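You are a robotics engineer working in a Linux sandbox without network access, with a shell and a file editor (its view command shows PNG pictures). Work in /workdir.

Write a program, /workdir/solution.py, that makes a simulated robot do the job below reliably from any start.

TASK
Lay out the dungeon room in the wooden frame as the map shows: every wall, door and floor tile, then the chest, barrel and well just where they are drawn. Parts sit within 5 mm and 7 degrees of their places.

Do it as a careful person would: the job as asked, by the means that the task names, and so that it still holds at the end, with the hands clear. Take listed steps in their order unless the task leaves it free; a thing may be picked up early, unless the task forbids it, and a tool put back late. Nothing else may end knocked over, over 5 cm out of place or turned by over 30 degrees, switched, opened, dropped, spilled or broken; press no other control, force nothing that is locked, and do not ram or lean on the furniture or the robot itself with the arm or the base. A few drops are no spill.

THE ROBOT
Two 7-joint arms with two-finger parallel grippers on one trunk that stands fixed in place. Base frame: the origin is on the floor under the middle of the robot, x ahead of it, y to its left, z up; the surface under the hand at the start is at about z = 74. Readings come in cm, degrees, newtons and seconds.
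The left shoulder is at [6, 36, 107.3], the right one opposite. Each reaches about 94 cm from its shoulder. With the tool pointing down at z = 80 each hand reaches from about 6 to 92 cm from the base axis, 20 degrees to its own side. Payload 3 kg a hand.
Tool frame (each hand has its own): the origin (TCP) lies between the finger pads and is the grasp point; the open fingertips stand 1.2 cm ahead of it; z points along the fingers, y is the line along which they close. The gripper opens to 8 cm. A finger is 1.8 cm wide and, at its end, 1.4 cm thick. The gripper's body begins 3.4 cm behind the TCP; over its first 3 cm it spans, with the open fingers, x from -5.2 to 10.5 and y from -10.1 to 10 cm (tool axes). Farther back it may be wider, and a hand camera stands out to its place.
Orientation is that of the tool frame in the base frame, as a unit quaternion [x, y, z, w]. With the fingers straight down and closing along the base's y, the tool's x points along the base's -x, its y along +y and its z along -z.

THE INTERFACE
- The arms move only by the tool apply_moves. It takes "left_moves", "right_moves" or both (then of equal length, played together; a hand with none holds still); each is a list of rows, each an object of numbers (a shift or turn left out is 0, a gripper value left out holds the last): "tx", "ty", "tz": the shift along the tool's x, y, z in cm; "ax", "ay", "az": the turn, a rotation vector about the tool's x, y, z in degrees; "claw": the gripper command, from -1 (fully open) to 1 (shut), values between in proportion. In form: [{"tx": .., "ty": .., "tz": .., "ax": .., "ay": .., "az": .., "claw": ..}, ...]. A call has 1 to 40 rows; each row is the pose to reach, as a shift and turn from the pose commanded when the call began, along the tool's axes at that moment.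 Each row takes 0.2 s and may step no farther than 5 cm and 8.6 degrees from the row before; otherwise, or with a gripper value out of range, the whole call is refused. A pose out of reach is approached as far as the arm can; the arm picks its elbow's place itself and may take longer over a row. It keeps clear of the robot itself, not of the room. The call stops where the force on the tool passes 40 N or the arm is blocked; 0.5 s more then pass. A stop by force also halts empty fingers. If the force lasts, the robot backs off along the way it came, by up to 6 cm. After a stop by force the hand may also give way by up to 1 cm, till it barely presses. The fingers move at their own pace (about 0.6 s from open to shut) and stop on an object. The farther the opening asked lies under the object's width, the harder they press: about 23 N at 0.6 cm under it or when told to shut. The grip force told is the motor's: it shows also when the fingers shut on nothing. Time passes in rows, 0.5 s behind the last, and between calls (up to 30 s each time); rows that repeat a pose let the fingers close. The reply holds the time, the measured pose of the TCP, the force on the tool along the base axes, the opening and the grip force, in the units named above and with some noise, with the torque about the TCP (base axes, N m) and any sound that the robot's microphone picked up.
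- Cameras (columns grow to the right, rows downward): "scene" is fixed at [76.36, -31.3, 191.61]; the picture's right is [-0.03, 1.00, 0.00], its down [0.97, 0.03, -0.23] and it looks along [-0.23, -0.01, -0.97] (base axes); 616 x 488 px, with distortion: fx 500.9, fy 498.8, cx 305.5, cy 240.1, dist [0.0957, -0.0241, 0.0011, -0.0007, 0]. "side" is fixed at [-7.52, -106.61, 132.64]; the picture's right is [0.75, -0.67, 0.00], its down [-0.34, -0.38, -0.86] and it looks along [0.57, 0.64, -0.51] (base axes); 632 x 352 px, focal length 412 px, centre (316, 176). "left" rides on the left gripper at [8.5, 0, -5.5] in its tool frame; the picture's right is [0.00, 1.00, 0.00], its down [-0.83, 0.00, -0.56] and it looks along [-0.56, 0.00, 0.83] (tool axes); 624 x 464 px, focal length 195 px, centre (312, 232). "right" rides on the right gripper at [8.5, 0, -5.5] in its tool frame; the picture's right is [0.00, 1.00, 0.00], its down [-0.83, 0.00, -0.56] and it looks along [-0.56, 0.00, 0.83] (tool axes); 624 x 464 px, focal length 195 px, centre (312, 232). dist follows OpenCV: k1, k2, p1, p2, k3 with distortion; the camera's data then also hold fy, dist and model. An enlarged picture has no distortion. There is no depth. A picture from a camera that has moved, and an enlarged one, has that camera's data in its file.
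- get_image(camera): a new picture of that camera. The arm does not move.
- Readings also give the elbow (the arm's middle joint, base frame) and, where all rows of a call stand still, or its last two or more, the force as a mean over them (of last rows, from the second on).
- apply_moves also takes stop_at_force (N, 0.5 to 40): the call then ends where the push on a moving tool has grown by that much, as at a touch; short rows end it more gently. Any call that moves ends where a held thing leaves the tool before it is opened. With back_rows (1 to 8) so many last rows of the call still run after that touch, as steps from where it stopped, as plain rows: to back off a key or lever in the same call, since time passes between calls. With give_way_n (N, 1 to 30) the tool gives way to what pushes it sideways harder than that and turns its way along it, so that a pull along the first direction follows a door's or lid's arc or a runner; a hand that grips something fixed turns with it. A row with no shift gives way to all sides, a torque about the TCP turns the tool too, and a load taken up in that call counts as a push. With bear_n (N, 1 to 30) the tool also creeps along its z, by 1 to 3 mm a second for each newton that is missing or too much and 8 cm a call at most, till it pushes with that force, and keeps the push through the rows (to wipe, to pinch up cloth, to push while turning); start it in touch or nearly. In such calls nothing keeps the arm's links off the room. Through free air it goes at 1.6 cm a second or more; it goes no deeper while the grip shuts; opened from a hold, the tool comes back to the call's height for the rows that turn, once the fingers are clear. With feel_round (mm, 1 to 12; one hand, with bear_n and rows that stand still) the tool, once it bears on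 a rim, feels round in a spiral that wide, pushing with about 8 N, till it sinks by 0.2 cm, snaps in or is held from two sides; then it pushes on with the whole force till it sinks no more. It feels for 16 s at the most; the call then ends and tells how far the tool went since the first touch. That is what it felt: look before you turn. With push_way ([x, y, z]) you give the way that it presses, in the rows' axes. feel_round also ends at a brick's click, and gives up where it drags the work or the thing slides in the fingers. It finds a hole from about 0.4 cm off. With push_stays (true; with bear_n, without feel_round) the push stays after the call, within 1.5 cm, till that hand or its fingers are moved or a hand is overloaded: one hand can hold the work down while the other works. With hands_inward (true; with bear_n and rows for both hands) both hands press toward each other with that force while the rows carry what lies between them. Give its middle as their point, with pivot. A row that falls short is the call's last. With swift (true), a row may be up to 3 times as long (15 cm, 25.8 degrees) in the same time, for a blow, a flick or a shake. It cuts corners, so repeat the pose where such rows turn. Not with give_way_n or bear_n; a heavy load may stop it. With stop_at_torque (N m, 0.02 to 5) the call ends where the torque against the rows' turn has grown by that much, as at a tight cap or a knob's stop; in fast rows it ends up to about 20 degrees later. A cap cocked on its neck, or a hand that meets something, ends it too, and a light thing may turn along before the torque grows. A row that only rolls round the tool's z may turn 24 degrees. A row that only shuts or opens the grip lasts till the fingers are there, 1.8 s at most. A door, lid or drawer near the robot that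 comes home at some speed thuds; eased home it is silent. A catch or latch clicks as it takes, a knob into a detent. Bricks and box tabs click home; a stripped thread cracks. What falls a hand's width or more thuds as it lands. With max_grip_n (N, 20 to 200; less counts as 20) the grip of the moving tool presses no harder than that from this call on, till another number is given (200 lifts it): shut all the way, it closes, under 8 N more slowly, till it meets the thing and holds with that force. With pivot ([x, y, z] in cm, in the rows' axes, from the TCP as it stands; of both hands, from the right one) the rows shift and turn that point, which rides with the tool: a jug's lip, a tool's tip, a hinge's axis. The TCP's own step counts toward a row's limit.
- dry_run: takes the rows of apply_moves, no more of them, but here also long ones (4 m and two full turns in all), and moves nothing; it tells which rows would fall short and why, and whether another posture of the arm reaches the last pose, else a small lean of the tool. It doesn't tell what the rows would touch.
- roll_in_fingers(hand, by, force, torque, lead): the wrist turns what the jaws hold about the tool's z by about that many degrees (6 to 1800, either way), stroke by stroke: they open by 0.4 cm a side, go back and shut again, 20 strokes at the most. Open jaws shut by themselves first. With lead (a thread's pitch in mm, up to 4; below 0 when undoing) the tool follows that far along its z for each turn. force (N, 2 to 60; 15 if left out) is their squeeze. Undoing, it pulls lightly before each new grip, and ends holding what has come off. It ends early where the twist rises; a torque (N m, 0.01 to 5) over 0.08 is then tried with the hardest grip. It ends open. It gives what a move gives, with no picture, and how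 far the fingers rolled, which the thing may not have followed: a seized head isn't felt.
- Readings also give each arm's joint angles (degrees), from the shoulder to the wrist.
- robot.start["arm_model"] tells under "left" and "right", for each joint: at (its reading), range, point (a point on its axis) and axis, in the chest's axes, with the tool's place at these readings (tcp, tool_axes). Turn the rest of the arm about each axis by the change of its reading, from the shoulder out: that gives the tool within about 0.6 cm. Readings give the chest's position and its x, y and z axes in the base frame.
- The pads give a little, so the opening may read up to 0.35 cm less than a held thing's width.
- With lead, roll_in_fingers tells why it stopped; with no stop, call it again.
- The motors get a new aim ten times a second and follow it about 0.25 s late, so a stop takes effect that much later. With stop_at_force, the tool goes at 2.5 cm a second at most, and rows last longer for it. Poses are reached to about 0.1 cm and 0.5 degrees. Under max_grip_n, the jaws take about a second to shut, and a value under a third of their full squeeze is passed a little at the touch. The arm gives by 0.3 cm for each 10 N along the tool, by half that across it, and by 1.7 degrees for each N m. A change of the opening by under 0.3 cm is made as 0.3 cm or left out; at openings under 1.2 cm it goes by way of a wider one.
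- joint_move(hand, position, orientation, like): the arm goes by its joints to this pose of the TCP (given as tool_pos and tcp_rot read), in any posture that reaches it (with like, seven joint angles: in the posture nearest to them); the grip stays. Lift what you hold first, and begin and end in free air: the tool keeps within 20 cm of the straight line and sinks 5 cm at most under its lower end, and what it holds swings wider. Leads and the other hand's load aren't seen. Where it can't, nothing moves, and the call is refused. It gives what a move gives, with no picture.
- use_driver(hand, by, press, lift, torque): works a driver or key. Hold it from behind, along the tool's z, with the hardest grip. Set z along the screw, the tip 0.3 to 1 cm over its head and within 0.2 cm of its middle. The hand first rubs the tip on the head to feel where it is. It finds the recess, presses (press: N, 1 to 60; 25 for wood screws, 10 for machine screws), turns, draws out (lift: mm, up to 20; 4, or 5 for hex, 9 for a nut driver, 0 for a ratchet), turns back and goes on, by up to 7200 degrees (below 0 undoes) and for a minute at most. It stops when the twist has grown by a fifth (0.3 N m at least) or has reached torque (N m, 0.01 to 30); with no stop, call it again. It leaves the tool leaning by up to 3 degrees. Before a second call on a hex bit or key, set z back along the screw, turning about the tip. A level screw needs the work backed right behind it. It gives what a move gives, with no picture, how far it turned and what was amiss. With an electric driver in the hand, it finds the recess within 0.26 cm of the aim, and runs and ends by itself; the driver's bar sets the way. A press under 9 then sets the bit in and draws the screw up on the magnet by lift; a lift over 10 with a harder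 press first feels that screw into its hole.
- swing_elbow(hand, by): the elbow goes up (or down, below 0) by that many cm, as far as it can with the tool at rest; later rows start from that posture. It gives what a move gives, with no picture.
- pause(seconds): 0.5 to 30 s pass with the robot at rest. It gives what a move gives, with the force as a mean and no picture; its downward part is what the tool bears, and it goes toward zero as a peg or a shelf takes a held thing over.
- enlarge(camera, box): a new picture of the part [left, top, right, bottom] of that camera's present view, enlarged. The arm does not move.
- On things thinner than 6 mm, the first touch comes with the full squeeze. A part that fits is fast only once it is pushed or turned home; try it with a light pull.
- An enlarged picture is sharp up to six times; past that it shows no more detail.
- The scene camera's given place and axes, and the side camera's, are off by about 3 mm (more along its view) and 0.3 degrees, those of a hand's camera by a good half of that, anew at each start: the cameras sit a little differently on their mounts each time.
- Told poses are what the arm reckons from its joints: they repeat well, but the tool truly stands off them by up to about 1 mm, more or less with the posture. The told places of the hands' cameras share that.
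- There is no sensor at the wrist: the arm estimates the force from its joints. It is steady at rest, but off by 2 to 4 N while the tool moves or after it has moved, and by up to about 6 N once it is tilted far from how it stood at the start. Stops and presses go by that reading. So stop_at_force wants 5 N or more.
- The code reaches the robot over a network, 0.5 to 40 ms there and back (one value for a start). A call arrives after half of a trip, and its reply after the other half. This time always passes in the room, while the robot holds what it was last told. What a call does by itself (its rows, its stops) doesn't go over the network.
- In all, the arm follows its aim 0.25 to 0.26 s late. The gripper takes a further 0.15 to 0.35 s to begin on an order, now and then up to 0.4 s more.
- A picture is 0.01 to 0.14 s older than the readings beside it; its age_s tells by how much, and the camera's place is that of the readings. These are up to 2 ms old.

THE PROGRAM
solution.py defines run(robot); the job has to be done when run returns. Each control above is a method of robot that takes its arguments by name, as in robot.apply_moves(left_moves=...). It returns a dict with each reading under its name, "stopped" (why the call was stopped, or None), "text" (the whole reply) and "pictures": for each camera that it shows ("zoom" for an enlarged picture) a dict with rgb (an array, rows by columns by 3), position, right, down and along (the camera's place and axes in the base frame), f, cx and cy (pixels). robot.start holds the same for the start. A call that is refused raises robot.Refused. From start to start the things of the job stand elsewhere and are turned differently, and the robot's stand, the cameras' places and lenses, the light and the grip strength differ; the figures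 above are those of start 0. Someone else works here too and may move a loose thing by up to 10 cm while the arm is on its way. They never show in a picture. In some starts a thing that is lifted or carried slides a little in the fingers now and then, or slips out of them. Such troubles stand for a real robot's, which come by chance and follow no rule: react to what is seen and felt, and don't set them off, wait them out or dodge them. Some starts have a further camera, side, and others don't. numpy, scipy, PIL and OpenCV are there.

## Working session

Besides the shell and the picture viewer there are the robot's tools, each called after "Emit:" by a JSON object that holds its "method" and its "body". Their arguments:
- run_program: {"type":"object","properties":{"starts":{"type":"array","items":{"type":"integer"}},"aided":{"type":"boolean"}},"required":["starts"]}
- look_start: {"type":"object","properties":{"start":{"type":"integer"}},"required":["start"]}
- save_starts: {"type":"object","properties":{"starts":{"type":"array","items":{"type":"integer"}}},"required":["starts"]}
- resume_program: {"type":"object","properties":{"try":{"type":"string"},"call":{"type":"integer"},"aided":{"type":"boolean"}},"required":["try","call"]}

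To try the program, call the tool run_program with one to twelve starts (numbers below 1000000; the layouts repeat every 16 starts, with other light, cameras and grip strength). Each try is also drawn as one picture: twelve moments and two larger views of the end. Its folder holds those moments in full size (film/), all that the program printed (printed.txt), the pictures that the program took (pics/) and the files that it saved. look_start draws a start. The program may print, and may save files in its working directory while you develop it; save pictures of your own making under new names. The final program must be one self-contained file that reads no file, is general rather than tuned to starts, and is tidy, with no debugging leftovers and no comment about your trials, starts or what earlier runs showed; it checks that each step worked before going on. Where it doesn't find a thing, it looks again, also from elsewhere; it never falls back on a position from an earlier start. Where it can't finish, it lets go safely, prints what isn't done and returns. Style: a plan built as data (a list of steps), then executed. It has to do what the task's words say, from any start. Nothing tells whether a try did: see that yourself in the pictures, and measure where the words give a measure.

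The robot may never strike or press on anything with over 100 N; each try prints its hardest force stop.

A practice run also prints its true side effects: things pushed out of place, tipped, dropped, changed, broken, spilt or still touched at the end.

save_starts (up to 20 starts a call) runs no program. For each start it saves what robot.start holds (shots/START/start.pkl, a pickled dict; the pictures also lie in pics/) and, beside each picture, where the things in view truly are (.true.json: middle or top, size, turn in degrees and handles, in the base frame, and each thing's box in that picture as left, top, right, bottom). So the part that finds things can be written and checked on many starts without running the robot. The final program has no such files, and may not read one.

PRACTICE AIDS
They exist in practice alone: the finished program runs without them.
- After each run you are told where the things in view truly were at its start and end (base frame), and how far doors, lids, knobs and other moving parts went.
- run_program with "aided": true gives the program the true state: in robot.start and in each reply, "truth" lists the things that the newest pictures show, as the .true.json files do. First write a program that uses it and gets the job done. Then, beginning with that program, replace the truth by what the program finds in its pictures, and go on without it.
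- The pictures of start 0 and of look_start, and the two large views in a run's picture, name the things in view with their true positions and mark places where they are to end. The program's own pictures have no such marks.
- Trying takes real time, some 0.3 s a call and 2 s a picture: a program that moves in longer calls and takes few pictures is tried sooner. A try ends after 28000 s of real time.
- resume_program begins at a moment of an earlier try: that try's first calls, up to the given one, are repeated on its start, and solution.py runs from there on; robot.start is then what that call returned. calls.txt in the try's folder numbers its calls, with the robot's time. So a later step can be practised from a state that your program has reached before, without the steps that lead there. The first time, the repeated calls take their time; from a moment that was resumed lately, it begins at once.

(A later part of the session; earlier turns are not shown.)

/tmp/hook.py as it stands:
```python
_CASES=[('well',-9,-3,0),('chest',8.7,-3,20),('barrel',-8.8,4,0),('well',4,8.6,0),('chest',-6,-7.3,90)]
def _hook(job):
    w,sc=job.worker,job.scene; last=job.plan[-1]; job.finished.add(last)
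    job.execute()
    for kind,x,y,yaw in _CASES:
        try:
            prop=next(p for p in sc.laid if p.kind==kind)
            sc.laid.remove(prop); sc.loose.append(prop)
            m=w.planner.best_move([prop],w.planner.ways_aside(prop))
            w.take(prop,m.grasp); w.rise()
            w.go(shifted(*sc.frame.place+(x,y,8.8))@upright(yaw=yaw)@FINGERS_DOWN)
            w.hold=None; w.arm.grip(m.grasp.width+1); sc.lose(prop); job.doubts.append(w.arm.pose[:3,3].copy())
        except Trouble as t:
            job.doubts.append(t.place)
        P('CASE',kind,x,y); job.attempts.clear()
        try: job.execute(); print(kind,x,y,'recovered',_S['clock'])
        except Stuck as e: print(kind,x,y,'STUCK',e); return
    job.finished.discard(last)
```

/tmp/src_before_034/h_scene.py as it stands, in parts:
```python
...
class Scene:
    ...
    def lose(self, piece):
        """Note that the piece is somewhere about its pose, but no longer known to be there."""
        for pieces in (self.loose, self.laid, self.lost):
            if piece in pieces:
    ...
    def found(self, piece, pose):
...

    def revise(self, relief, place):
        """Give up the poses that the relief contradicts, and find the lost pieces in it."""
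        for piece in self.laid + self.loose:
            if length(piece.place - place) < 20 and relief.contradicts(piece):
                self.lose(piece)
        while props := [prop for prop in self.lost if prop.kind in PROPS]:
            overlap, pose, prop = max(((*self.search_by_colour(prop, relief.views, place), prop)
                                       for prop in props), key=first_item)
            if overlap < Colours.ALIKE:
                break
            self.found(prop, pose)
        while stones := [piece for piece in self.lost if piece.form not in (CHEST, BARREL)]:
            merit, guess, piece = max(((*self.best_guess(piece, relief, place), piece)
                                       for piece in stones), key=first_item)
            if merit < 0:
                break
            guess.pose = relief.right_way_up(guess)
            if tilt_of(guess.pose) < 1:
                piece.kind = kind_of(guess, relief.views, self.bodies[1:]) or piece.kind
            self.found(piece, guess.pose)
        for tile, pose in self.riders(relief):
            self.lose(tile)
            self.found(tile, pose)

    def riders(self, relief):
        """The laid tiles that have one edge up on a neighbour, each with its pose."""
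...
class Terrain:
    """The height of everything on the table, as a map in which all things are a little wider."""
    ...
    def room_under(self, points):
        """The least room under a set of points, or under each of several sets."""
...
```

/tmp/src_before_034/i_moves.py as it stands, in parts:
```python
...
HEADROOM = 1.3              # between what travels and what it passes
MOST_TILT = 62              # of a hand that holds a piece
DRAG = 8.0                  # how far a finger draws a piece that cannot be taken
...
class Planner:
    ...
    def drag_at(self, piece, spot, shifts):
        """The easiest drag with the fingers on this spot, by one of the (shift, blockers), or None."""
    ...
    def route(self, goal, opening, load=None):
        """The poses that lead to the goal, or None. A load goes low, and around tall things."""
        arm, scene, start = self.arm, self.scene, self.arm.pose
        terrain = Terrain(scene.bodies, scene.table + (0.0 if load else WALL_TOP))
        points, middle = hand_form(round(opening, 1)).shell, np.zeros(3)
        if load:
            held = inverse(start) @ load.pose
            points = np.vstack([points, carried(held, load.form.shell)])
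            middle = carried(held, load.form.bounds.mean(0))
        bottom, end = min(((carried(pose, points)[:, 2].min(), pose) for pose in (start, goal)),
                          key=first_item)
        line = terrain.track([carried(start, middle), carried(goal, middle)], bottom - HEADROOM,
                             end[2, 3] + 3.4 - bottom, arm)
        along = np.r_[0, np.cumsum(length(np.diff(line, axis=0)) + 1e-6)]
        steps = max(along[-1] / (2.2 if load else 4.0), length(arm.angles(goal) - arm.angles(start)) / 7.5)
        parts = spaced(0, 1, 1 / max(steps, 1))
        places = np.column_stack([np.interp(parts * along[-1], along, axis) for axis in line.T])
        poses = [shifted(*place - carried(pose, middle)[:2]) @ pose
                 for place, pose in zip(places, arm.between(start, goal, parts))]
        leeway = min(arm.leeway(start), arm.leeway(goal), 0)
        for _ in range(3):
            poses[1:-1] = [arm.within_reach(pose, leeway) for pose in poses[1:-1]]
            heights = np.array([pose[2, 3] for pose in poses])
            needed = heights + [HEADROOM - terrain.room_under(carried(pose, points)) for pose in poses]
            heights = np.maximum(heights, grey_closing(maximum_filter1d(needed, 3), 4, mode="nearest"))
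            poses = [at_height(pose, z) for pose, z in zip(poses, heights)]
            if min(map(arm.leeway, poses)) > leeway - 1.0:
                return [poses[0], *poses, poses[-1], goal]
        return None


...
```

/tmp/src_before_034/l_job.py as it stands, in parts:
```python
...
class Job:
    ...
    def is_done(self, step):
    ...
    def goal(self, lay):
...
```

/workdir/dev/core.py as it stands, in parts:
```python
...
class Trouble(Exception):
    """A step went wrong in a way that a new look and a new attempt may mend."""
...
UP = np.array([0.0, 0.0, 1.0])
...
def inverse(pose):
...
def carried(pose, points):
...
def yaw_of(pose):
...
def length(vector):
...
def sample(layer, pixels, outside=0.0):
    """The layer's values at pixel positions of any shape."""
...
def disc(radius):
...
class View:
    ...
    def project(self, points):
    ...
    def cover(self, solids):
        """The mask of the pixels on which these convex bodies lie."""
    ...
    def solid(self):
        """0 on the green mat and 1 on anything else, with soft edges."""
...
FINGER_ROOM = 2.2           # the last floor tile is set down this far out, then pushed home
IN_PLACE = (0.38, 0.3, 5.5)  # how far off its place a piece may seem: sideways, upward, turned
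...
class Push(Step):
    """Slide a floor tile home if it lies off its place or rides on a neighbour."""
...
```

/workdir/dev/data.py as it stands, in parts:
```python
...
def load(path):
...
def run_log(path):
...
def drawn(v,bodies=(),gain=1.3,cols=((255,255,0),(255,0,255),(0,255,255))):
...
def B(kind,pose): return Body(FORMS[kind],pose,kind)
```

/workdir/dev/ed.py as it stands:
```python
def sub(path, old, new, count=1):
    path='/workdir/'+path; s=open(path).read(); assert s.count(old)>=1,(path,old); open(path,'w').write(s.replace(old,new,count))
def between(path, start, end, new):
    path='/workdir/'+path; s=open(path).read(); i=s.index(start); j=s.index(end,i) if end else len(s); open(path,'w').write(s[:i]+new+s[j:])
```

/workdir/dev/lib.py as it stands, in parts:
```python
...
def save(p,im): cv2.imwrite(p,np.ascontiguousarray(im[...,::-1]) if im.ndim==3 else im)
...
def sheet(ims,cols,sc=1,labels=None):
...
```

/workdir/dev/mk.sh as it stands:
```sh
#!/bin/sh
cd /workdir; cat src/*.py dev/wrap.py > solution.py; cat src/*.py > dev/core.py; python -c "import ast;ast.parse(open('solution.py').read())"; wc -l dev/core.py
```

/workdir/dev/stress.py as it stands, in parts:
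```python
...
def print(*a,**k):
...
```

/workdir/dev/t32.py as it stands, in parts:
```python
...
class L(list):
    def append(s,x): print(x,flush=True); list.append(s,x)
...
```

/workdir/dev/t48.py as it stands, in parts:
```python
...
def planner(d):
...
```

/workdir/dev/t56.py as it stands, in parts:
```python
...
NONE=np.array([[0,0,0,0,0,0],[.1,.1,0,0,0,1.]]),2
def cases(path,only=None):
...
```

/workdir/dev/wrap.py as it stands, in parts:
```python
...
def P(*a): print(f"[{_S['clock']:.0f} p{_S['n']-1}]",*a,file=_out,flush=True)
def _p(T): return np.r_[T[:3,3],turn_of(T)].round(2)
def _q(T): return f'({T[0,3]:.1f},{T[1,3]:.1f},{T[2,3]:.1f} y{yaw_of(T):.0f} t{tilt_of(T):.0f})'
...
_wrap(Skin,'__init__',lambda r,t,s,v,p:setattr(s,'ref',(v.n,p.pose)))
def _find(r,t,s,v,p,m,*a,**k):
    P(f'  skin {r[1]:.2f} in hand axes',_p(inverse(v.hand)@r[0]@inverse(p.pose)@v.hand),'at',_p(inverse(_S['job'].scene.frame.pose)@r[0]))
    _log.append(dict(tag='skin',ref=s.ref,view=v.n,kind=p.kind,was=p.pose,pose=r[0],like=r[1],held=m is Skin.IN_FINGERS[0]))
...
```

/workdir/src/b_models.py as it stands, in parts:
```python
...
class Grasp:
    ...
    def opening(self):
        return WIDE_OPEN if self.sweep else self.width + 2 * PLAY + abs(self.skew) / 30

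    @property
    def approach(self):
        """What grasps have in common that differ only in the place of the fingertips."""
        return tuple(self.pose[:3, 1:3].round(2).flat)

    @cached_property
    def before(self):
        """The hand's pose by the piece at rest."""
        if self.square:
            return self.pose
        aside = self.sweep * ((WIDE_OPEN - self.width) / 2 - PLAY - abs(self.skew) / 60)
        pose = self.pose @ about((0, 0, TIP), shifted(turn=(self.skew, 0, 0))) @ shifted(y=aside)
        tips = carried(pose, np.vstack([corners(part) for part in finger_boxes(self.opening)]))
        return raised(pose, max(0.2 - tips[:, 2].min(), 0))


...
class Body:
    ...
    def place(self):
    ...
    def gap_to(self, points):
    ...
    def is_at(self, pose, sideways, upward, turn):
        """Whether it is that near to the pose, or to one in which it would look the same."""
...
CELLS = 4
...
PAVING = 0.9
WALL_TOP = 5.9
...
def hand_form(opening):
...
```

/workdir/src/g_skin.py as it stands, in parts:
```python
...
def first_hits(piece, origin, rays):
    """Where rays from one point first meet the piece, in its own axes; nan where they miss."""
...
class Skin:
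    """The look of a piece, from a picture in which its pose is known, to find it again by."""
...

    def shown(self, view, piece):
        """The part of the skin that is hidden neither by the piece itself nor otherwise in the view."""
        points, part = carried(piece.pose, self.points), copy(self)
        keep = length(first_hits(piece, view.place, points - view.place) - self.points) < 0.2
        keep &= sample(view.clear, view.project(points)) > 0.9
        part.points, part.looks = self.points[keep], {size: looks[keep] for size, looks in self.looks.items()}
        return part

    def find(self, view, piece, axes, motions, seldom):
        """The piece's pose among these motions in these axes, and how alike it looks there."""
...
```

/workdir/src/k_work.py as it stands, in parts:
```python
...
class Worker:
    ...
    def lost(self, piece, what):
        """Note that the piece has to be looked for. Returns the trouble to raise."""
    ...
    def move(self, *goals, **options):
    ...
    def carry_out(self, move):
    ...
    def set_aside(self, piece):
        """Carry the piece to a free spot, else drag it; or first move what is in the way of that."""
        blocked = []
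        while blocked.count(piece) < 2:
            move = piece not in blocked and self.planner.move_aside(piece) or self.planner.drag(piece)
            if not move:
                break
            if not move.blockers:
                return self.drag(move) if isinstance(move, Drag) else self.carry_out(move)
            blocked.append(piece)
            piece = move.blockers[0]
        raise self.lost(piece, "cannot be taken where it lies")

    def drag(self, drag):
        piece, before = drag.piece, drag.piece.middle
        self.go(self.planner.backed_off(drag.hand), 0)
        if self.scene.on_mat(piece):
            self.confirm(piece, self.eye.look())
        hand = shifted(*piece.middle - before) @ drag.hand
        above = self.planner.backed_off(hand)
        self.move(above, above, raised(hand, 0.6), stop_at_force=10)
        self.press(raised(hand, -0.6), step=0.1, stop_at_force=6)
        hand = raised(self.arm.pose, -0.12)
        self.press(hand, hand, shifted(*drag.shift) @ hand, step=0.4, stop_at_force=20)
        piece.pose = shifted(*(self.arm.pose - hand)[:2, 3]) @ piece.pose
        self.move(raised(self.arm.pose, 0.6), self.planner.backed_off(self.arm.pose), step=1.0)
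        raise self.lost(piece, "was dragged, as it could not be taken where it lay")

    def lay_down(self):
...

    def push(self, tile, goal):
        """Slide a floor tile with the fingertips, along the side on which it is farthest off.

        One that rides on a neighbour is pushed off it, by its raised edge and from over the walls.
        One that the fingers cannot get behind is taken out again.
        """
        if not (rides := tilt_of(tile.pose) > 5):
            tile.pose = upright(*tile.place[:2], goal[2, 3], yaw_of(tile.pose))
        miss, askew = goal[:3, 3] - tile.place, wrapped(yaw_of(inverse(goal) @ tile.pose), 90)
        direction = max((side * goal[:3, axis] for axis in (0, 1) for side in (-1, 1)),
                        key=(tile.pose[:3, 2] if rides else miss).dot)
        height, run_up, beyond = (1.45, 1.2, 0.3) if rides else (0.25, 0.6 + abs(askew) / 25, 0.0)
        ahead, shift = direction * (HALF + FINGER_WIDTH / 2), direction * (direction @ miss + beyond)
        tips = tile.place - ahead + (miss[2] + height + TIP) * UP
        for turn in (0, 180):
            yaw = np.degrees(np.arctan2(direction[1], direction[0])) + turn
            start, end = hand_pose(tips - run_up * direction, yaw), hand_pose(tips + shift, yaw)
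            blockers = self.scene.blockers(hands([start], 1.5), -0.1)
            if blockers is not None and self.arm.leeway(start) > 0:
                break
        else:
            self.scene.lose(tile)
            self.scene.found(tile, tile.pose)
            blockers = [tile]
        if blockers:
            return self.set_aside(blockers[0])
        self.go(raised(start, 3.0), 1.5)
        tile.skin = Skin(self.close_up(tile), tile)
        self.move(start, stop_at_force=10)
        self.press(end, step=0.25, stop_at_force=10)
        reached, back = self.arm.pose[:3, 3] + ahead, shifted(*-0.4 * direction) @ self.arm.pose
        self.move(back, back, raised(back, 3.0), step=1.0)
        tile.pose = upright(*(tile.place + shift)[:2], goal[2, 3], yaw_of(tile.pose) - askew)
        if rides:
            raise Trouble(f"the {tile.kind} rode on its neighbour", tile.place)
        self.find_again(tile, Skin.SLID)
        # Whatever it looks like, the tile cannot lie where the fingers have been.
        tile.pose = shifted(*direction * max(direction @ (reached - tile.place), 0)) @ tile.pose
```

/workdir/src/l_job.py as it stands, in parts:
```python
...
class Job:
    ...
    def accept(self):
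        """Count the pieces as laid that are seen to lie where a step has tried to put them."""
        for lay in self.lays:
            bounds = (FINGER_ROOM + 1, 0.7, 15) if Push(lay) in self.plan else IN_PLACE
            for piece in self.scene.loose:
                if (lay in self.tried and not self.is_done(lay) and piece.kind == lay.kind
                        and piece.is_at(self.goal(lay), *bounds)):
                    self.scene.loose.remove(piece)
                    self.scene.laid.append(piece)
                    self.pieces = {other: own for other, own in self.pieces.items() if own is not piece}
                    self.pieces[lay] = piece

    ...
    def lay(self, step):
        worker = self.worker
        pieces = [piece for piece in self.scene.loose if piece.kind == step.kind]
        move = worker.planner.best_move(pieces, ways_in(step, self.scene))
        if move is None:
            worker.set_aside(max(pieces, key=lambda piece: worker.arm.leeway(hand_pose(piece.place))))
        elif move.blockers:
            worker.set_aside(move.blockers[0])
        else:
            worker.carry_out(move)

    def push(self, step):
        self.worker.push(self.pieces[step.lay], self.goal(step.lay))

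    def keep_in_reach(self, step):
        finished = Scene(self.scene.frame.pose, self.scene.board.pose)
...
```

```bash
cd /workdir && cat > /tmp/e.py <<'EOF'
import sys; sys.path.insert(0,'dev')
from ed import sub, between
sub('src/g_skin.py','''    def shown(self, view, piece):
        """The part of the skin that is hidden neither by the piece itself nor otherwise in the view."""
        points, part = carried(piece.pose, self.points), copy(self)
        keep = length(first_hits(piece, view.place, points - view.place) - self.points) < 0.2
        keep &= sample(view.clear, view.project(points)) > 0.9
        part.points, part.looks = self.points[keep], {size: looks[keep] for size, looks in self.looks.items()}
        return part
''','''    @cached_property
    def paving(self):
        """The part of a tile's skin that lies on its floor, and looks alike from all sides."""
        part, level = copy(self), np.abs(self.points[:, 2] - PAVING + 0.1) < 0.12
        part.points = self.points[level]
        part.looks = {size: looks[level] for size, looks in self.looks.items()}
        return part
''')
sub('src/h_scene.py','''    def revise(self, relief, place):
        """Give up the poses that the relief contradicts, and find the lost pieces in it."""
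''','''    def loosen(self, piece, pose):
        self.lose(piece)
        self.found(piece, pose)

    def remeasure(self, tile, views):
        """Move a laid tile to where two views agree that it has been shoved."""
        seen = []
        for view in map(copy, views):
            tall = [solid for body in self.laid + self.loose for solid in body.solids
                    if solid[:, 2].max() > tile.place[2] + PAVING + 0.3]
            view.clear = view.clear * (1 - cv2.dilate(view.cover(tall), disc(1)))
            pose, likeness = tile.skin.paving.find(view, tile, tile.pose, *Skin.SHOVED)
            if likeness < 2 * Skin.ALIKE:
                continue
            if tile.is_at(pose, 0.5, 0.3, 6):
                break
            if any(other.is_at(pose, 0.3, 0.3, 4) for other in seen):
                tile.pose = pose
                break
            seen.append(Body(tile.form, pose))

    def revise(self, relief, place):
        """Give up the poses that the relief contradicts, and find the lost pieces in it."""
        if len(self.laid) < CELLS ** 2:     # a full frame leaves its tiles no room to shift
            for tile in self.laid:
                if length(tile.place - place) < 20 and tile.skin and len(tile.skin.paving.points) > 400:
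                    self.remeasure(tile, relief.views)
''')
sub('src/h_scene.py','''        for tile, pose in self.riders(relief):
            self.lose(tile)
            self.found(tile, pose)
''','''        for tile, pose in self.riders(relief):
            self.loosen(tile, pose)
''')
sub('src/l_job.py','''        """Count the pieces as laid that are seen to lie where a step has tried to put them."""
        for lay in self.lays:
            bounds = (FINGER_ROOM + 1, 0.7, 15) if Push(lay) in self.plan else IN_PLACE
''','''        """Count just those pieces as laid that are seen to lie where a step has tried to put them."""
        for lay in self.lays:
            bounds = (FINGER_ROOM + 1, 0.7, 15) if Push(lay) in self.plan else IN_PLACE
            if self.is_done(lay) and not (piece := self.pieces[lay]).is_at(self.goal(lay), *bounds):
                self.scene.loosen(piece, piece.pose)
''')
# headroom
sub('src/i_moves.py','''MOST_TILT = 62 ''','''SLIDE = 1.6                 # more under a load that passes over pieces, as it may slide in the fingers
MOST_TILT = 62 ''')
sub('src/i_moves.py','''        """The poses that lead to the goal, or None. A load goes low, and around tall things."""
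        arm, scene, start = self.arm, self.scene, self.arm.pose
        terrain = Terrain(scene.bodies, scene.table + (0.0 if load else WALL_TOP))
        points, middle = hand_form(round(opening, 1)).shell, np.zeros(3)
        if load:
            held = inverse(start) @ load.pose
            points = np.vstack([points, carried(held, load.form.shell)])
            middle = carried(held, load.form.bounds.mean(0))
        bottom, end = min(((carried(pose, points)[:, 2].min(), pose) for pose in (start, goal)),
                          key=first_item)
''','''        """The poses that lead to the goal, or None. A load goes low, and around tall things."""
        def room(pose):
            return min(ground.room_under(carried(pose, points)) - more for ground, points, more in passing)

        arm, scene, start = self.arm, self.scene, self.arm.pose
        terrain = Terrain(scene.bodies, scene.table + (0.0 if load else WALL_TOP))
        shell, middle = hand_form(round(opening, 1)).shell, np.zeros(3)
        passing = [(terrain, shell, 0.0)]
        if load:
            held = inverse(start) @ load.pose
            shell, middle = carried(held, load.form.shell), carried(held, load.form.bounds.mean(0))
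            pieces = Terrain([scene.board, *scene.laid, *scene.loose], scene.table - SLIDE)
            passing += [(terrain, shell, 0.0), (pieces, shell, SLIDE)]
        bottom, end = min(((carried(pose, shell)[:, 2].min(), pose) for pose in (start, goal)),
                          key=first_item)
''')
sub('src/i_moves.py','''            needed = heights + [HEADROOM - terrain.room_under(carried(pose, points)) for pose in poses]
''','''            needed = heights + [HEADROOM - room(pose) for pose in poses]
''')
# drags
sub('src/k_work.py','''            if not move.blockers:
                return self.drag(move) if isinstance(move, Drag) else self.carry_out(move)
            blocked.append(piece)
            piece = move.blockers[0]
''','''            if move.blockers:
                blocked.append(piece)
                piece = move.blockers[0]
            elif isinstance(move, Move):
                return self.carry_out(move)
            else:
                self.drag(move)
                raise self.lost(piece, "was dragged, as it could not be taken where it lay")
''')
sub('src/k_work.py','''step=1.0)
        raise self.lost(piece, "was dragged, as it could not be taken where it lay")
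''','''step=1.0)
''')
sub('src/k_work.py','''        One that the fingers cannot get behind is taken out again.
''','')
sub('src/k_work.py','''        else:
            self.scene.lose(tile)
            self.scene.found(tile, tile.pose)
            blockers = [tile]
        if blockers:
''','''        else:
            return self.free_tile(tile, None if rides or abs(askew) > 5 else miss)
        if blockers:
''')
sub('src/k_work.py','''        if rides:
            raise Trouble(f"the {tile.kind} rode on its neighbour", tile.place)
''','''        inner = carried(tile.pose, tile.form.probes)
        if rides or any(other.gap_to(inner) < 0 for other in self.scene.laid if other is not tile):
            raise Trouble(f"the {tile.kind} was pushed off or against a neighbour", tile.place)
''')
sub('src/k_work.py','''    def push(self, tile, goal):
''','''    def free_tile(self, tile, shift):
        """Draw a floor tile that the fingers cannot get behind by its top, or else take it out again."""
        drag = shift is not None and self.planner.drag_at(tile, tile.place + PAVING * UP, [(shift, [])])
        if drag and not drag.blockers:
            self.drag(drag)
            raise Trouble(f"the {tile.kind} was drawn by its top", tile.place)
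        self.scene.loosen(tile, tile.pose)
        self.set_aside(tile)

    def push(self, tile, goal):
''')
# dev wrap
sub('dev/wrap.py','''def _find(r,t,s,v,p,m,*a,**k):
''','''def _find(r,t,s,v,p,ax,m,*a,**k):
    if m is Skin.SHOVED[0]:
        d=_p(inverse(p.pose)@r[0])
        if r[1]<0.4 or length(d[:2])>0.4 or abs(d[5])>5: P(f'  remeasure {p.kind} {_q(p.pose)} {r[1]:.2f}',d[[0,1,5]])
        return
''')
EOF
python /tmp/e.py && cat > dev/t57.py <<'EOF'
from t56 import *
for path in sorted(glob.glob('/workdir/runs/'+sys.argv[1]+'*')):
    if not os.path.exists(path+'/log.pkl'): continue
    n=k=0; t0=time.time()
    for sc,views,l in cases(path):
        if len(sc.laid)>=16: continue
        for t in sc.laid:
            if length(t.place-l['place'])<20 and t.skin and len(t.skin.paving.points)>400:
                was=t.pose; sc.remeasure(t,views); n+=1
                if t.pose is not was:
                    m=inverse(was)@t.pose; print(' ',path[14:],l['views'][0],t.kind,carried(inverse(sc.frame.pose),was[:3,3])[:2].round(1),f'({m[0,3]:.2f},{m[1,3]:.2f},{yaw_of(m):.0f})',flush=True)
        k+=1
        if k>5: break
    print(path[14:],n,round(time.time()-t0),end='; ',flush=True)
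EOF
cd dev && (timeout 560 python t57.py "03[23]" > /tmp/a.txt 2>&1 & timeout 560 python t57.py "02[5-8]" > /tmp/b.txt 2>&1; wait; cat /tmp/a.txt; echo; cat /tmp/b.txt)
```

```text
032_start90 4 8; 032_start91 4 9;   032_start92 125 door [-7.6  2.6] (-2.21,-2.45,-6)
032_start92 15 30; 032_start93 4 8; 032_start94 15 20; 032_start95 4 6; 032_start96 7 11; 032_start97 4 5; 032_start98 4 5; 032_start99 4 5; 033_start100 4 7; 033_start101 4 7; 033_start102 4 6; 033_start103 5 7;   033_start104 87 flagstone [2.6 2.6] (1.84,0.02,-2)
  033_start104 87 grate [ 2.6 -2.6] (1.87,0.16,-2)
  033_start104 87 door [ 2.6 -7.7] (-0.91,-0.80,-30)
  033_start104 122 flagstone [2.6 2.6] (1.79,0.06,-2)
  033_start104 122 grate [ 2.6 -2.6] (1.80,0.15,-2)
  033_start104 122 door [ 2.6 -7.7] (-0.92,-0.81,-30)
  033_start104 145 flagstone [2.6 2.6] (1.75,0.20,-1)
  033_start104 145 grate [ 2.6 -2.6] (1.76,0.19,-2)
  033_start104 145 door [ 2.6 -7.7] (-0.81,-0.81,-29)
  033_start104 168 flagstone [2.6 2.6] (1.72,0.24,-1)
  033_start104 168 grate [ 2.6 -2.6] (1.72,0.19,-1)
  033_start104 168 door [ 2.6 -7.7] (-0.81,-0.82,-29)
  033_start104 191 flagstone [2.6 2.6] (1.70,0.28,-1)
  033_start104 191 grate [ 2.6 -2.6] (1.71,0.22,-1)
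  033_start104 191 door [ 2.6 -7.7] (-0.81,-0.81,-29)
033_start104 44 69; 033_start105 4 6; 033_start106 11 17; 033_start107 4 6; 033_start108 10 11; 033_start109 4 7; 
025_start48 19 34; 025_start49 4 6; 025_start51 4 7; 025_start52 4 8; 025_start53 4 6; 025_start56 4 6; 025_start57 4 5; 025_start58 7 12; 025_start59 14 19; 025_start62 4 5; 025_start63 4 7; 026_start64 6 10; 026_start66 4 7; 026_start67 4 6; 026_start70 0 0; 026_start71 4 6; 026_start74 4 7; 026_start75 4 5; 026_start76 4 8; 026_start77 4 6; 026_start79 4 6; 027_start70 5 7; 028_start80 6 9; 028_start81 32 49; 028_start82 15 18;   028_start83 124 flagstone [2.6 2.9] (0.11,-0.55,1)
028_start83 28 40; 028_start84 10 16; 028_start85 4 6; 028_start86 4 7; 028_start87 4 6; 028_start88 4 6; 028_start89 11 16; 
```

```bash
cd /workdir && grep -n "p12[0-9]\]\|p13[0-9]\]\|p11[0-9]\]" runs/032_start92/log.txt | grep -v grip | cut -c1-220 | tail -22; cat > dev/t58.py <<'EOF'
from t56 import *
for sc,views,l in cases('/workdir/runs/032_start92',[125]):
    t=[t for t in sc.laid if t.kind=='door' and t.place[0]<56][0]
    ims=[]
    for v in map(copy,views):
        tall=[s for b in sc.laid+sc.loose for s in b.solids if s[:,2].max()>t.place[2]+PAVING+.3]
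        v.clear=v.clear*(1-cv2.dilate(v.cover(tall),disc(1)))
        p,like=t.skin.paving.find(v,t,t.pose,*Skin.SHOVED); print(like,(inverse(t.pose)@p)[:2,3],t.skin.paving.find(v,t,t.pose,*NONE)[1],len(t.skin.paving.points))
        ims.append(drawn(v,[t,Body(t.form,p)]))
    lib.save('o.png',lib.sheet(ims,3,0.8))
EOF
cd dev; python t58.py
```

```text
160:[511 p117] STEP #23 the door corner at (7.6, 7.6) j [  2.  35. -12.] off [ 0.02 -0.03 -0.  ]
161:[511 p117]  MOVE door corner (35.5,-62.7,74.1 y-155 t0) hand [ 0. -0. 25.] -> (68.8,-29.4,75.0 y-90 t0) [ 0. -0. 90.] w1.06 c0.0 s0,0 way0.0 
162:[515 p118]   fit 1.00 moved [0.08 0.04 0.88]
164:[519 p119]   fit 0.99 moved [-0.01 -0.05 -0.11]
165:[529 p120]   skin 0.77 in hand axes [ 0.01  0.    0.01  0.   -0.31  0.  ] at [  9.64   9.66   1.99   0.08   0.44 -90.05]
166:[535 p121]   skin 0.56 in hand axes [-0.    0.   -0.    0.   -0.11  0.  ] at [  7.66   7.65   0.01   0.47  -0.06 -90.07]
167:[535 p121]   seat True [-0.06  0.07  0.01  0.34  0.26 -0.07] [-1.8, 0.3, 2.4]
169:[538 p122]   skin 0.52 in hand axes [ 0.01  0.03 -0.    0.   -0.   -0.15] at [  7.64   7.64  -0.    -0.    -0.   -89.93]
170:[538 p122] STEP #24 the corner at (-7.6, -7.6) j [ 1. 36.  5.] off [0.1  0.01 0.01]
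171:[538 p122]  MOVE corner (75.5,-72.4,74.1 y74 t0) hand [ 0. -0. 74.] -> (53.6,-44.5,75.0 y90 t0) [ 0. -0. 90.] w1.06 c0.0 s0,0 way0.0 
172:[542 p123]   fit 0.99 moved [ 0.   -0.1  -0.22]
174:[546 p124]   fit 0.97 moved [-0.    0.06 -0.05]
175:[550 p124]   STOP stopped in row 17 (right hand): the held thing left the tool; the commanded pose is now the measured one [ 50.84 -50.21  82.09] [-2.1, 1.9, 0.0] 0.0
176:[550 p124] TROUBLE the corner slipped out of the fingers [ 52.19 -51.22  79.05]
177:[550 p124] STEP #25 recovering j [-21.  16.   3.] off [0.07 0.02 0.01]
178:[576 p136]   through []
179:[576 p136]  REVISE 5s at [ 52.2 -51.2  79.1] [125, 129, 133] ['corner(52.7,-50.8,76.9 y88 t1)->(56.0,-53.8,74.1 y94 t0)'] lost []
180:[576 p136] STEP #26 the corner at (-7.6, -7.6) j [-9.  6. -7.] off [-0.02  0.09  0.01]
181:[576 p136]  MOVE corner (56.0,-53.8,74.1 y94 t0) hand [ -0.  -0. -86.] -> (53.6,-44.5,75.0 y90 t0) [ -0.   0. -90.] w1.06 c0.0 s0,0 way0.0 
182:[585 p137]   fit 0.98 moved [ 0.05 -0.01  0.1 ]
184:[588 p138]   fit 0.98 moved [-0.02  0.01 -0.42]
185:[591 p139]   skin 0.86 in hand axes [ 0.    0.   -0.    0.    0.12  0.  ] at [-9.57 -9.55  1.99  0.12 -0.14 89.98]
0.47470266 [-2.21843134 -2.48562579] 0.4063487 1333
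0.4838159 [-2.20899792 -2.44503585] 0.29946655 1333
0.34729058 [-2.65151382 -2.36414091] 0.1963687 1333
```

View /workdir/dev/o.png

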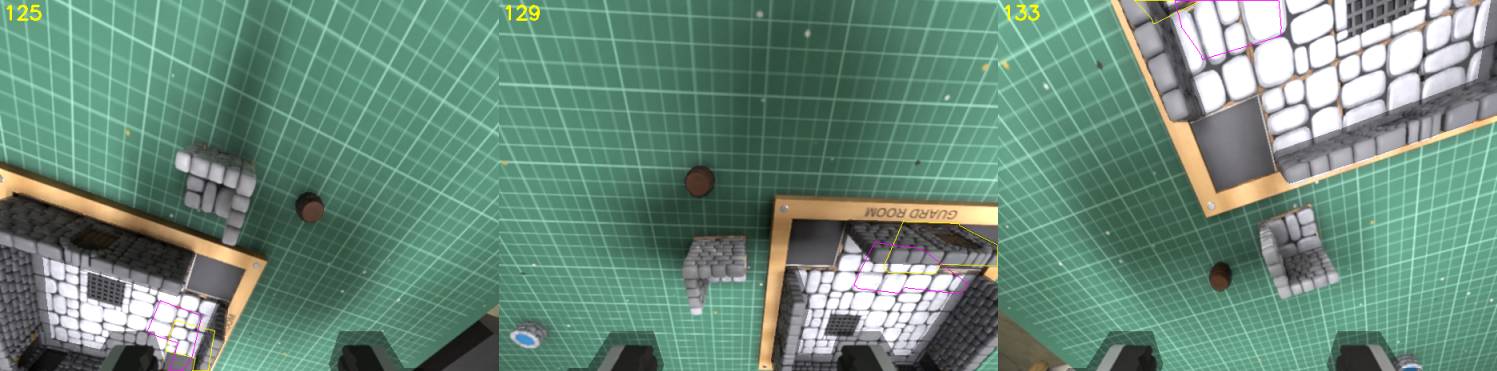

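```bash
cd /workdir && cat > /tmp/e.py <<'EOF'
import sys; sys.path.insert(0,'dev')
from ed import sub, between
sub('src/h_scene.py','''        seen = []
        for view in map(copy, views):
            tall = [solid for body in self.laid + self.loose for solid in body.solids
                    if solid[:, 2].max() > tile.place[2] + PAVING + 0.3]
            view.clear = view.clear * (1 - cv2.dilate(view.cover(tall), disc(1)))
            pose, likeness = tile.skin.paving.find(view, tile, tile.pose, *Skin.SHOVED)
''','''        skin, seen = tile.skin.paving, []
        tall = [solid for body in self.laid + self.loose for solid in body.solids
                if solid[:, 2].max() > tile.place[2] + PAVING + 0.3]
        for view in map(copy, views):
            view.clear = view.clear * (1 - cv2.dilate(view.cover(tall), disc(1)))
            showing = sample(view.clear, view.project(carried(tile.pose, skin.points)))
            if showing.sum() < max(0.75 * len(showing), 400):
                continue
            pose, likeness = skin.find(view, tile, tile.pose, *Skin.SHOVED)
''')
sub('src/h_scene.py',''' and tile.skin and len(tile.skin.paving.points) > 400:''',''' and tile.skin:''')
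sub('dev/t57.py',' and len(t.skin.paving.points)>400','')
EOF
python /tmp/e.py; cat > dev/mkhook.py <<'EOF'
# writes a hook that gives the laid tiles of an old snapshot their skins
from t56 import *
import base64,zlib
sc,views,l=next(cases(glob.glob('/workdir/runs/'+sys.argv[1]+'*')[0],[int(sys.argv[2])]))
data=[(t.place,{k:v for k,v in vars(t.skin).items()}) for t in sc.laid if t.skin]
open('/tmp/hook.py','w').write(f'''
def _hook(job):
    data=pickle.loads(zlib.decompress(base64.b64decode({base64.b64encode(zlib.compress(pickle.dumps(data)))!r})))
    for b in job.scene.bodies+job.scene.lost+([job.worker.hold.piece] if job.worker.hold else []): b.skin=None
    for place,v in data:
        t=min(job.scene.laid,key=lambda t:length(t.place-place)); t.skin=Skin.__new__(Skin); vars(t.skin).update(v)
''')
EOF
cd dev; (python t57.py 032_start92 & python t57.py 033_start104 | head -4; wait); echo; python mkhook.py 033_start104 87; cd ..; python dev/resume.py 033_start104 17 /tmp/hook.py
```

```text
032_start92 15 18;   033_start104 87 flagstone [2.6 2.6] (1.84,0.02,-2)
  033_start104 87 grate [ 2.6 -2.6] (1.87,0.16,-2)
  033_start104 87 door [ 2.6 -7.7] (-0.91,-0.80,-30)
  033_start104 122 flagstone [2.6 2.6] (1.79,0.06,-2)

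2706 dev/core.py
/workdir/runs/033_start104 call 218 407.2 ['218 407.2 s apply_moves\n']
Traceback (most recent call last):
  File "/workdir/dev/t57.py", line 11, in <module>
    m=inverse(was)@t.pose; print(' ',path[14:],l['views'][0],t.kind,carried(inverse(sc.frame.pose),was[:3,3])[:2].round(1),f'({m[0,3]:.2f},{m[1,3]:.2f},{yaw_of(m):.0f})',flush=True)
                           ~~~~~^^^^^^^^^^^^^^^^^^^^^^^^^^^^^^^^^^^^^^^^^^^^^^^^^^^^^^^^^^^^^^^^^^^^^^^^^^^^^^^^^^^^^^^^^^^^^^^^^^^^^^^^^^^^^^^^^^^^^^^^^^^^^^^^^^^^^^^^^^^^^^^^^^^^^
BrokenPipeError: [Errno 32] Broken pipe
Exception ignored on flushing sys.stdout:
BrokenPipeError: [Errno 32] Broken pipe
```

Emit:
{"method": "resume_program", "body": {"try": "033_start104", "call": 218}}

```text
start 104: the program ran to its end; ended at 1383 s after 541 calls; force stops 1, the hardest at 40 N; side effects: none; picture: runs/034_start104/film.png
truly, at the start (base frame, cm): flagstone tile middle [56.0, 2.7, 74.4], turned 61.0 degrees; iron grate tile middle [47.7, -77.5, 74.4], turned -27.0 degrees; flagstone tile middle [43.5, 4.8, 74.4], turned 62.0 degrees; flagstone tile middle [43.5, -63.2, 74.4], turned -113.0 degrees; straight wall tile middle [61.7, -16.6, 76.9], turned 113.0 degrees; double door corner tile middle [56.5, -54.1, 76.9], turned 92.0 degrees; blind corner tile middle [63.0, 12.1, 76.9], turned -148.0 degrees; straight wall tile middle [68.5, -73.0, 76.9], turned -178.0 degrees; straight wall tile middle [37.1, -30.7, 76.9], turned -85.0 degrees; door wall tile middle [64.4, -87.4, 76.9], turned -90.0 degrees; straight wall tile middle [42.2, -16.1, 76.9], turned 176.0 degrees; straight wall tile middle [68.6, -53.3, 76.9], turned 163.0 degrees; straight wall tile middle [75.3, -5.9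, 76.9], turned -166.0 degrees; blind corner tile middle [88.5, -66.0, 76.9], turned -166.0 degrees; door wall tile middle [52.6, -5.5, 76.9], turned 82.0 degrees; blind corner tile middle [58.8, -67.7, 76.9], turned 69.0 degrees
truly, at the end (base frame, cm): flagstone tile middle [58.7, -34.5, 75.3], turned 0.0 degrees; iron grate tile middle [63.8, -39.7, 75.3], turned 0.0 degrees; flagstone tile middle [58.7, -39.6, 75.3], turned 90.0 degrees; flagstone tile middle [63.8, -34.5, 75.3], turned -89.0 degrees; straight wall tile middle [68.9, -34.6, 77.8], turned -90.0 degrees; double door corner tile middle [68.9, -29.5, 77.8], turned -90.0 degrees; blind corner tile middle [53.6, -44.7, 77.8], turned 90.0 degrees; straight wall tile middle [58.7, -44.8, 77.8], turned 180.0 degrees; straight wall tile middle [63.8, -29.4, 77.8], turned 0.0 degrees; door wall tile middle [53.6, -34.5, 77.8], turned 90.0 degrees; straight wall tile middle [68.9, -39.7, 77.8], turned -90.0 degrees; straight wall tile middle [58.8, -29.4, 77.8], turned 0.0 degrees; straight wall tile middle [53.6, -39.6, 77.8], turned 90.0 degrees; blind corner tile middle [53.6, -29.4, 77.8], turned 0.0 degrees; door wall tile middle [63.8, -44.8, 77.8], turned -180.0 degrees; blind corner tile middle [68.9, -44.7, 77.8], turned -180.0 degrees
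solution.py:527: RuntimeWarning: invalid value encountered in arcsin
  return np.degrees(np.arcsin(over_forearm @ pose[:3, 2]))
pushing the flagstone at (2.5, 2.5) home: the flagstone was pushed off or against a neighbour
pushing the grate at (2.5, -2.5) home: the grate was drawn by its top
pushing the grate at (2.5, -2.5) home: the grate was dragged, as it could not be taken where it lay
pushing the grate at (2.5, -2.5) home: the grate was drawn by its top
the wall at (2.5, 7.6): the wall slipped out of the fingers
the corner at (7.6, -7.6): the corner slipped out of the fingers
done
```

```bash
cd /workdir && grep -v "^.*  grip" runs/034_start104/log.txt | cut -c1-240 | sed -n 1,100p
```

```text
[407 p-1]   STOP stopped in row 9 (right hand): the held thing left the tool; the commanded pose is now the measured one [ 62.46 -13.19  81.35] [-0.4, 0.9, -0.2] 0.0
[407 p-1] STEP #0 recovering j [ 36.  33. -14.] off [0. 0. 0.]
[438 p11]   through [('grate', np.float64(0.046))]
[438 p11]   remeasure flagstone (63.9,-34.6,75.0 y90 t0) 0.51 [ 1.88  0.06 -1.17]
[438 p11]   remeasure flagstone (63.9,-34.6,75.0 y90 t0) 0.55 [ 1.83  0.04 -2.27]
[438 p11]   remeasure grate (63.9,-39.7,75.0 y90 t0) 0.42 [ 1.85  0.15 -2.76]
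[438 p11]   remeasure grate (63.9,-39.7,75.0 y90 t0) 0.67 [ 1.86  0.17 -2.45]
[438 p11]   remeasure flagstone (58.8,-39.5,75.0 y91 t0) 0.65 [ 0.28  0.32 -0.3 ]
[438 p11]   remeasure wall (68.9,-39.8,75.0 y-90 t0) 0.51 [-0.33  0.27  0.64]
[438 p11]   remeasure door (63.9,-44.8,75.0 y179 t0) 0.68 [ -0.85  -0.82 -29.46]
[438 p11]   remeasure door (63.9,-44.8,75.0 y179 t0) 0.73 [ -0.94  -0.79 -29.8 ]
[438 p11]  REVISE 16s at [ 65.8 -27.5  77. ] [0, 4, 8] ['flagstone(63.9,-34.6,75.0 y90 t0)->(63.9,-32.7,75.0 y88 t0)', 'grate(63.9,-39.7,75.0 y90 t0)->(63.7,-37.8,75.0 y88 t0)', 'door(63.9,-44.8,75.0 y179 t0)->(64.8,-44.0,75.0 y149 t0)', 'w
[438 p11] STEP #1 recovering j [-1. 24.  8.] off [ 0.12 -0.03 -0.02]
[480 p23]   through []
[480 p23]  REVISE 1s at [ 62.5 -14.3  77.8] [12, 16, 20] [] lost []
[480 p23] STEP #2 picking up what fell j [ 42.  24. -20.] off [0.   0.06 0.01]
[480 p23]  MOVE door (64.8,-44.0,75.0 y149 t0) hand [  0.  -0. -31.] -> (41.2,-58.0,74.1 y150 t0) [ -0.  -0. -30.] w1.06 c0.0 s0,0 way0.0 ASIDE
[499 p23]   STOP stopped in row 10 (right hand): the force on the tool changed by as much as was asked; the commanded pose now  [ 40.3  -59.72  79.26] [-1.1, -1.9, 2.6] 1.06
[502 p24]   fit 1.00 moved [-0.07 -0.01  1.09]
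[502 p24] STEP #3 pushing the flagstone at (2.5, 2.5) home j [ -7.  10. -26.] off [0.04 0.06 0.02]
[512 p25] TROUBLE the flagstone was pushed off or against a neighbour [ 63.86 -34.58  75.02]
[512 p25] STEP #4 recovering j [ 26.  34. -20.] off [0.05 0.1  0.02]
[537 p37]   through [('wall', np.float64(0.061))]
[537 p37]   remeasure flagstone (58.8,-39.5,75.0 y91 t0) 0.69 [ 0.26  0.34 -0.58]
[537 p37]   remeasure wall (68.9,-39.8,75.0 y-90 t0) 0.58 [ 0.7   0.17 -0.55]
[537 p37]   remeasure wall (68.9,-39.8,75.0 y-90 t0) 0.57 [0.67 0.17 0.52]
[537 p37]   remeasure wall (68.9,-34.6,75.0 y-90 t0) 0.69 [ 0.75  0.01 -2.01]
[537 p37]   remeasure wall (68.9,-34.6,75.0 y-90 t0) 0.59 [ 0.76  0.01 -1.7 ]
[537 p37]  REVISE 9s at [ 63.9 -34.6  75. ] [26, 30, 34] ['wall(68.9,-39.8,75.0 y-90 t0)->(69.0,-40.4,75.0 y-90 t0)', 'wall(68.9,-34.6,75.0 y-90 t0)->(68.9,-35.4,75.0 y-92 t0)'] lost []
[537 p37] STEP #5 picking up what fell j [-4. 20.  4.] off [ 0.1  -0.02 -0.03]
[537 p37]  MOVE wall (68.9,-35.4,75.0 y-92 t0) hand [ 8. -0. 88.] -> (50.9,-8.0,74.1 y-90 t0) [ 8. -0. 90.] w1.06 c3.0 s0,0 way0.0 ASIDE
[564 p37]   STOP stopped in row 10 (right hand): the force on the tool changed by as much as was asked; the commanded pose now  [52.91 -9.79 79.79] [-0.2, -0.2, 1.5] 1.06
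[566 p38]   fit 0.99 moved [0.26 0.01 0.37]
[566 p38] STEP #6 picking up what fell j [23. 21.  6.] off [ 0.03 -0.04 -0.01]
[566 p38]  MOVE wall (69.0,-40.4,75.0 y-90 t0) hand [ 0. -0.  0.] -> (36.4,-17.0,74.1 y-90 t0) [-0. -0.  0.] w5.08 c2.0 s0,0 way0.0 ASIDE
[584 p38]   STOP stopped in row 10 (right hand): the force on the tool changed by as much as was asked; the commanded pose now  [ 38.46 -16.93  79.52] [-0.3, 0.1, 0.6] 5.02
[586 p39]   fit 0.99 moved [-0.13 -0.11 -0.26]
[586 p39] STEP #7 pushing the grate at (2.5, -2.5) home j [ 49.   4. -18.] off [-0.02  0.   -0.01]
[601 p39]   STOP stopped in row 12 (right hand): the force on the tool changed by as much as was asked; the commanded pose now  [ 63.74 -37.81  77.03] [-0.8, 0.9, 1.4] 0.0
[606 p39] TROUBLE the grate was drawn by its top [ 63.75 -39.61  75.02]
[606 p39] STEP #8 recovering j [ 16.  29. -20.] off [-0.02  0.   -0.01]
[633 p51]   through []
[633 p51]   remeasure grate (63.7,-39.6,75.0 y88 t0) 0.60 [-0.58 -0.13 -5.71]
[633 p51]   remeasure grate (63.7,-39.6,75.0 y88 t0) 0.68 [-0.61 -0.11 -5.6 ]
[633 p51]   remeasure flagstone (58.8,-39.5,75.0 y91 t0) 0.69 [ 0.25  0.32 -0.67]
[633 p51]  REVISE 4s at [ 63.7 -39.6  75. ] [40, 44, 48] ['grate(63.7,-39.6,75.0 y88 t0)->(63.8,-40.2,75.0 y82 t0)'] lost []
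[633 p51] STEP #9 pushing the grate at (2.5, -2.5) home j [-5. 20.  0.] off [ 0.11 -0.07 -0.02]
[633 p51]   DRAG grate 26 (array([ 0., -0., -0.]), array([ 2.  , -3.46,  0.  ]), np.float64(10.053381619826153), [])
[675 p51]   STOP stopped in row 12 (right hand): the force on the tool changed by as much as was asked; the commanded pose now  [ 63.8  -40.21  77.01] [-0.9, 0.3, 1.3] 0.0
[677 p51]   STOP stopped in row 6 (right hand): the force on the tool passed its limit at 40 N (the readings are from after the [ 64.19 -40.67  77.  ] [-1.6, 0.7, 1.7] 0.99
[679 p51] TROUBLE the grate was dragged, as it could not be taken where it lay [ 64.22 -40.77  75.32]
[679 p51] STEP #10 recovering j [ 15.  29. -19.] off [ 0.11 -0.07 -0.02]
[706 p63]   through []
[706 p63]   remeasure flagstone (58.8,-39.5,75.0 y91 t0) 0.70 [ 0.23  0.33 -0.96]
[706 p63]  REVISE 6s at [ 64.2 -40.8  75.3] [52, 56, 60] ['grate(64.2,-40.7,75.0 y82 t0)->(64.3,-40.3,75.0 y-93 t1)'] lost []
[706 p63] STEP #11 pushing the grate at (2.5, -2.5) home j [-8. 21.  2.] off [ 0.09 -0.07 -0.03]
[730 p63]   STOP stopped in row 12 (right hand): the force on the tool changed by as much as was asked; the commanded pose now  [ 64.28 -40.26  77.02] [0.2, 1.0, 0.8] 0.0
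[734 p63] TROUBLE the grate was drawn by its top [ 63.83 -39.63  75.02]
[734 p63] STEP #12 recovering j [ 15.  28. -18.] off [ 0.09 -0.07 -0.03]
[761 p75]   through []
[761 p75]   remeasure flagstone (58.8,-39.5,75.0 y91 t0) 0.69 [ 0.27  0.34 -0.72]
[761 p75]   remeasure grate (63.8,-39.6,75.0 y-93 t0) 0.63 [ 0.2  -0.05 -5.97]
[761 p75]  REVISE 4s at [ 63.8 -39.6  75. ] [64, 68, 72] [] lost []
[761 p75] STEP #13 the wall at (7.6, -2.5) j [-8. 20.  4.] off [ 0.09 -0.09 -0.04]
[761 p75]  MOVE wall (64.8,-20.2,74.1 y-1 t0) hand [-0. -0. -1.] -> (68.9,-39.6,75.1 y-90 t2) [ -0.  -2. -90.] w1.06 c0.0 s0,0 way0.6 
[773 p76]   fit 0.90 moved [-0.01  0.05 -0.7 ]
[777 p77]   fit 1.00 moved [ 0.03  0.06 -0.22]
[783 p78]   skin 0.81 in hand axes [ 0.    0.    0.   -0.    0.15  0.  ] at [  9.78  -4.48   1.97   4.25  -3.94 -89.86]
[789 p79]   skin 0.83 in hand axes [-0.    0.   -0.01  0.    0.04  0.  ] at [  7.59  -2.56   0.08   2.14  -1.95 -89.87]
[789 p79]   seat True [ 0.03  0.01 -0.03  0.11  0.12  0.11] [-0.1, 0.5, 2.5]
[793 p80]   skin 0.81 in hand axes [-0.02 -0.06 -0.   -0.   -0.    0.53] at [  7.54  -2.56  -0.     0.02   0.02 -90.41]
[793 p80] STEP #14 the wall at (7.6, 2.5) j [ 6. 36. -9.] off [ 0.07  0.06 -0.01]
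[793 p80]  MOVE wall (50.9,-8.2,74.1 y-90 t0) hand [ 0.  0. 90.] -> (68.9,-34.6,75.1 y-90 t2) [-0. -2. 90.] w1.06 c0.0 s0,0 way0.9 
[801 p81]   fit 0.94 moved [0.08 0.02 0.09]
[805 p82]   fit 1.00 moved [-0.06  0.01  0.17]
[810 p83]   skin 0.89 in hand axes [ 0.   -0.    0.    0.    0.07  0.  ] at [  8.19   4.58   1.82   3.86  -4.03 -89.58]
[816 p84]   skin 0.67 in hand axes [ 0.   -0.   -0.01 -0.    0.08  0.  ] at [  7.57   2.52   0.08   1.9   -1.88 -90.23]
[816 p84]   seat True [ 0.01 -0.02 -0.03 -0.09  0.01 -0.24] [-0.3, -0.7, 2.4]
[820 p85]   skin 0.65 in hand axes [ 0.06  0.1   0.   -0.    0.   -0.01] at [  7.47   2.46  -0.    -0.    -0.   -90.24]
[820 p85] STEP #15 the door at (2.5, -7.6) j [-21.  38.  23.] off [ 0.03 -0.09 -0.01]
[820 p85]  MOVE door (41.3,-58.0,74.1 y151 t0) hand [ -0.  -0. -29.] -> (63.8,-44.7,75.0 y180 t0) [-0. -0. -0.] w1.06 c0.0 s0,0 way0.0 
[825 p86]   fit 0.94 moved [ 0.05 -0.01  0.42]
[829 p87]   fit 0.98 moved [-0.01  0.05 -0.02]
[834 p88]   skin 0.88 in hand axes [-0.   -0.    0.   -0.   -0.09 -0.  ] at [  4.52  -9.7    1.94   0.35   8.26 179.55]
[840 p88]   STOP stopped in row 22 (right hand): the force on the tool changed by as much as was asked; the commanded pose now  [ 63.93 -46.61  80.06] [0.7, 0.4, 0.4] 1.06
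[840 p89]   skin 0.73 in hand axes [-0.   -0.   -0.01  0.    0.06 -0.  ] at [   2.64   -7.57   -0.01    0.06   -0.14 -179.79]
[840 p89]   seat True [-0.11 -0.02 -0.01  0.09  0.04  0.21] [0.7, 0.4, 0.4]
[844 p90]   skin 0.71 in hand axes [-0.03 -0.02 -0.   -0.   -0.    0.02] at [   2.68   -7.58   -0.     -0.     -0.   -179.81]
[844 p90] STEP #16 the wall at (2.5, 7.6) j [-20.  29.  10.] off [-0.01 -0.01  0.01]
[844 p90]  MOVE wall (36.3,-16.9,74.1 y-90 t0) hand [ 0. -0. 90.] -> (63.8,-29.5,75.0 y-0 t0) [  0.   0. 180.] w1.06 c0.0 s0,0 way0.0 
[849 p91]   fit 0.96 moved [0.02 0.09 0.61]
[853 p92]   fit 1.00 moved [ 0.01  0.07 -0.22]
[857 p92]   STOP stopped in row 20 (right hand): the held thing left the tool; the commanded pose is now the measured one [ 65.76 -26.06  82.37] [-1.0, 1.3, 0.7] 0.0
[857 p92] TROUBLE the wall slipped out of the fingers [ 65.79 -26.87  78.78]
[857 p92] STEP #17 recovering j [-35.  42.  44.] off [ 0.05 -0.07 -0.03]
[884 p104]   through []
[884 p104]  REVISE 11s at [ 65.8 -26.9  78.8] [93, 97, 101] ['wall(65.8,-27.5,77.0 y0 t5)->(64.0,-22.4,76.7 y-8 t90)'] lost []
[884 p104] STEP #18 picking up what fell j [12. 22. -1.] off [0.05 0.07 0.01]
[884 p104]  MOVE wall (64.0,-22.4,76.7 y-8 t90) hand [-60.   8.  82.] -> (40.8,7.2,74.1 y30 t0) [ 26.  15. 120.] w5.08 c4.1 s0.0,0 way0.0 ASIDE
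[905 p105]   fit 1.00 moved [ 0.09 -0.   -0.  ]
```

```bash
cd /workdir && python - <<'EOF'
import sys; sys.path.insert(0,'dev')
from ed import sub
sub('src/c_arm.py','np.arcsin(over_forearm @ pose[:3, 2])','np.arcsin(np.clip(over_forearm @ pose[:3, 2], -1, 1))')
EOF
cat > dev/t58.py <<'EOF'
from data import *
d,view=run_log('/workdir/runs/034_start104')
ims=[]
for l in d['log']:
    if l['tag']=='revise' and l['views'][0] in (26,40):
        for n in l['views']: ims.append(drawn(view(n),[B(*x) for x in l['laid']]))
lib.save('o.png',lib.sheet(ims,3,0.8))
EOF
cd dev; python t58.py
```

```text
(no output)
```

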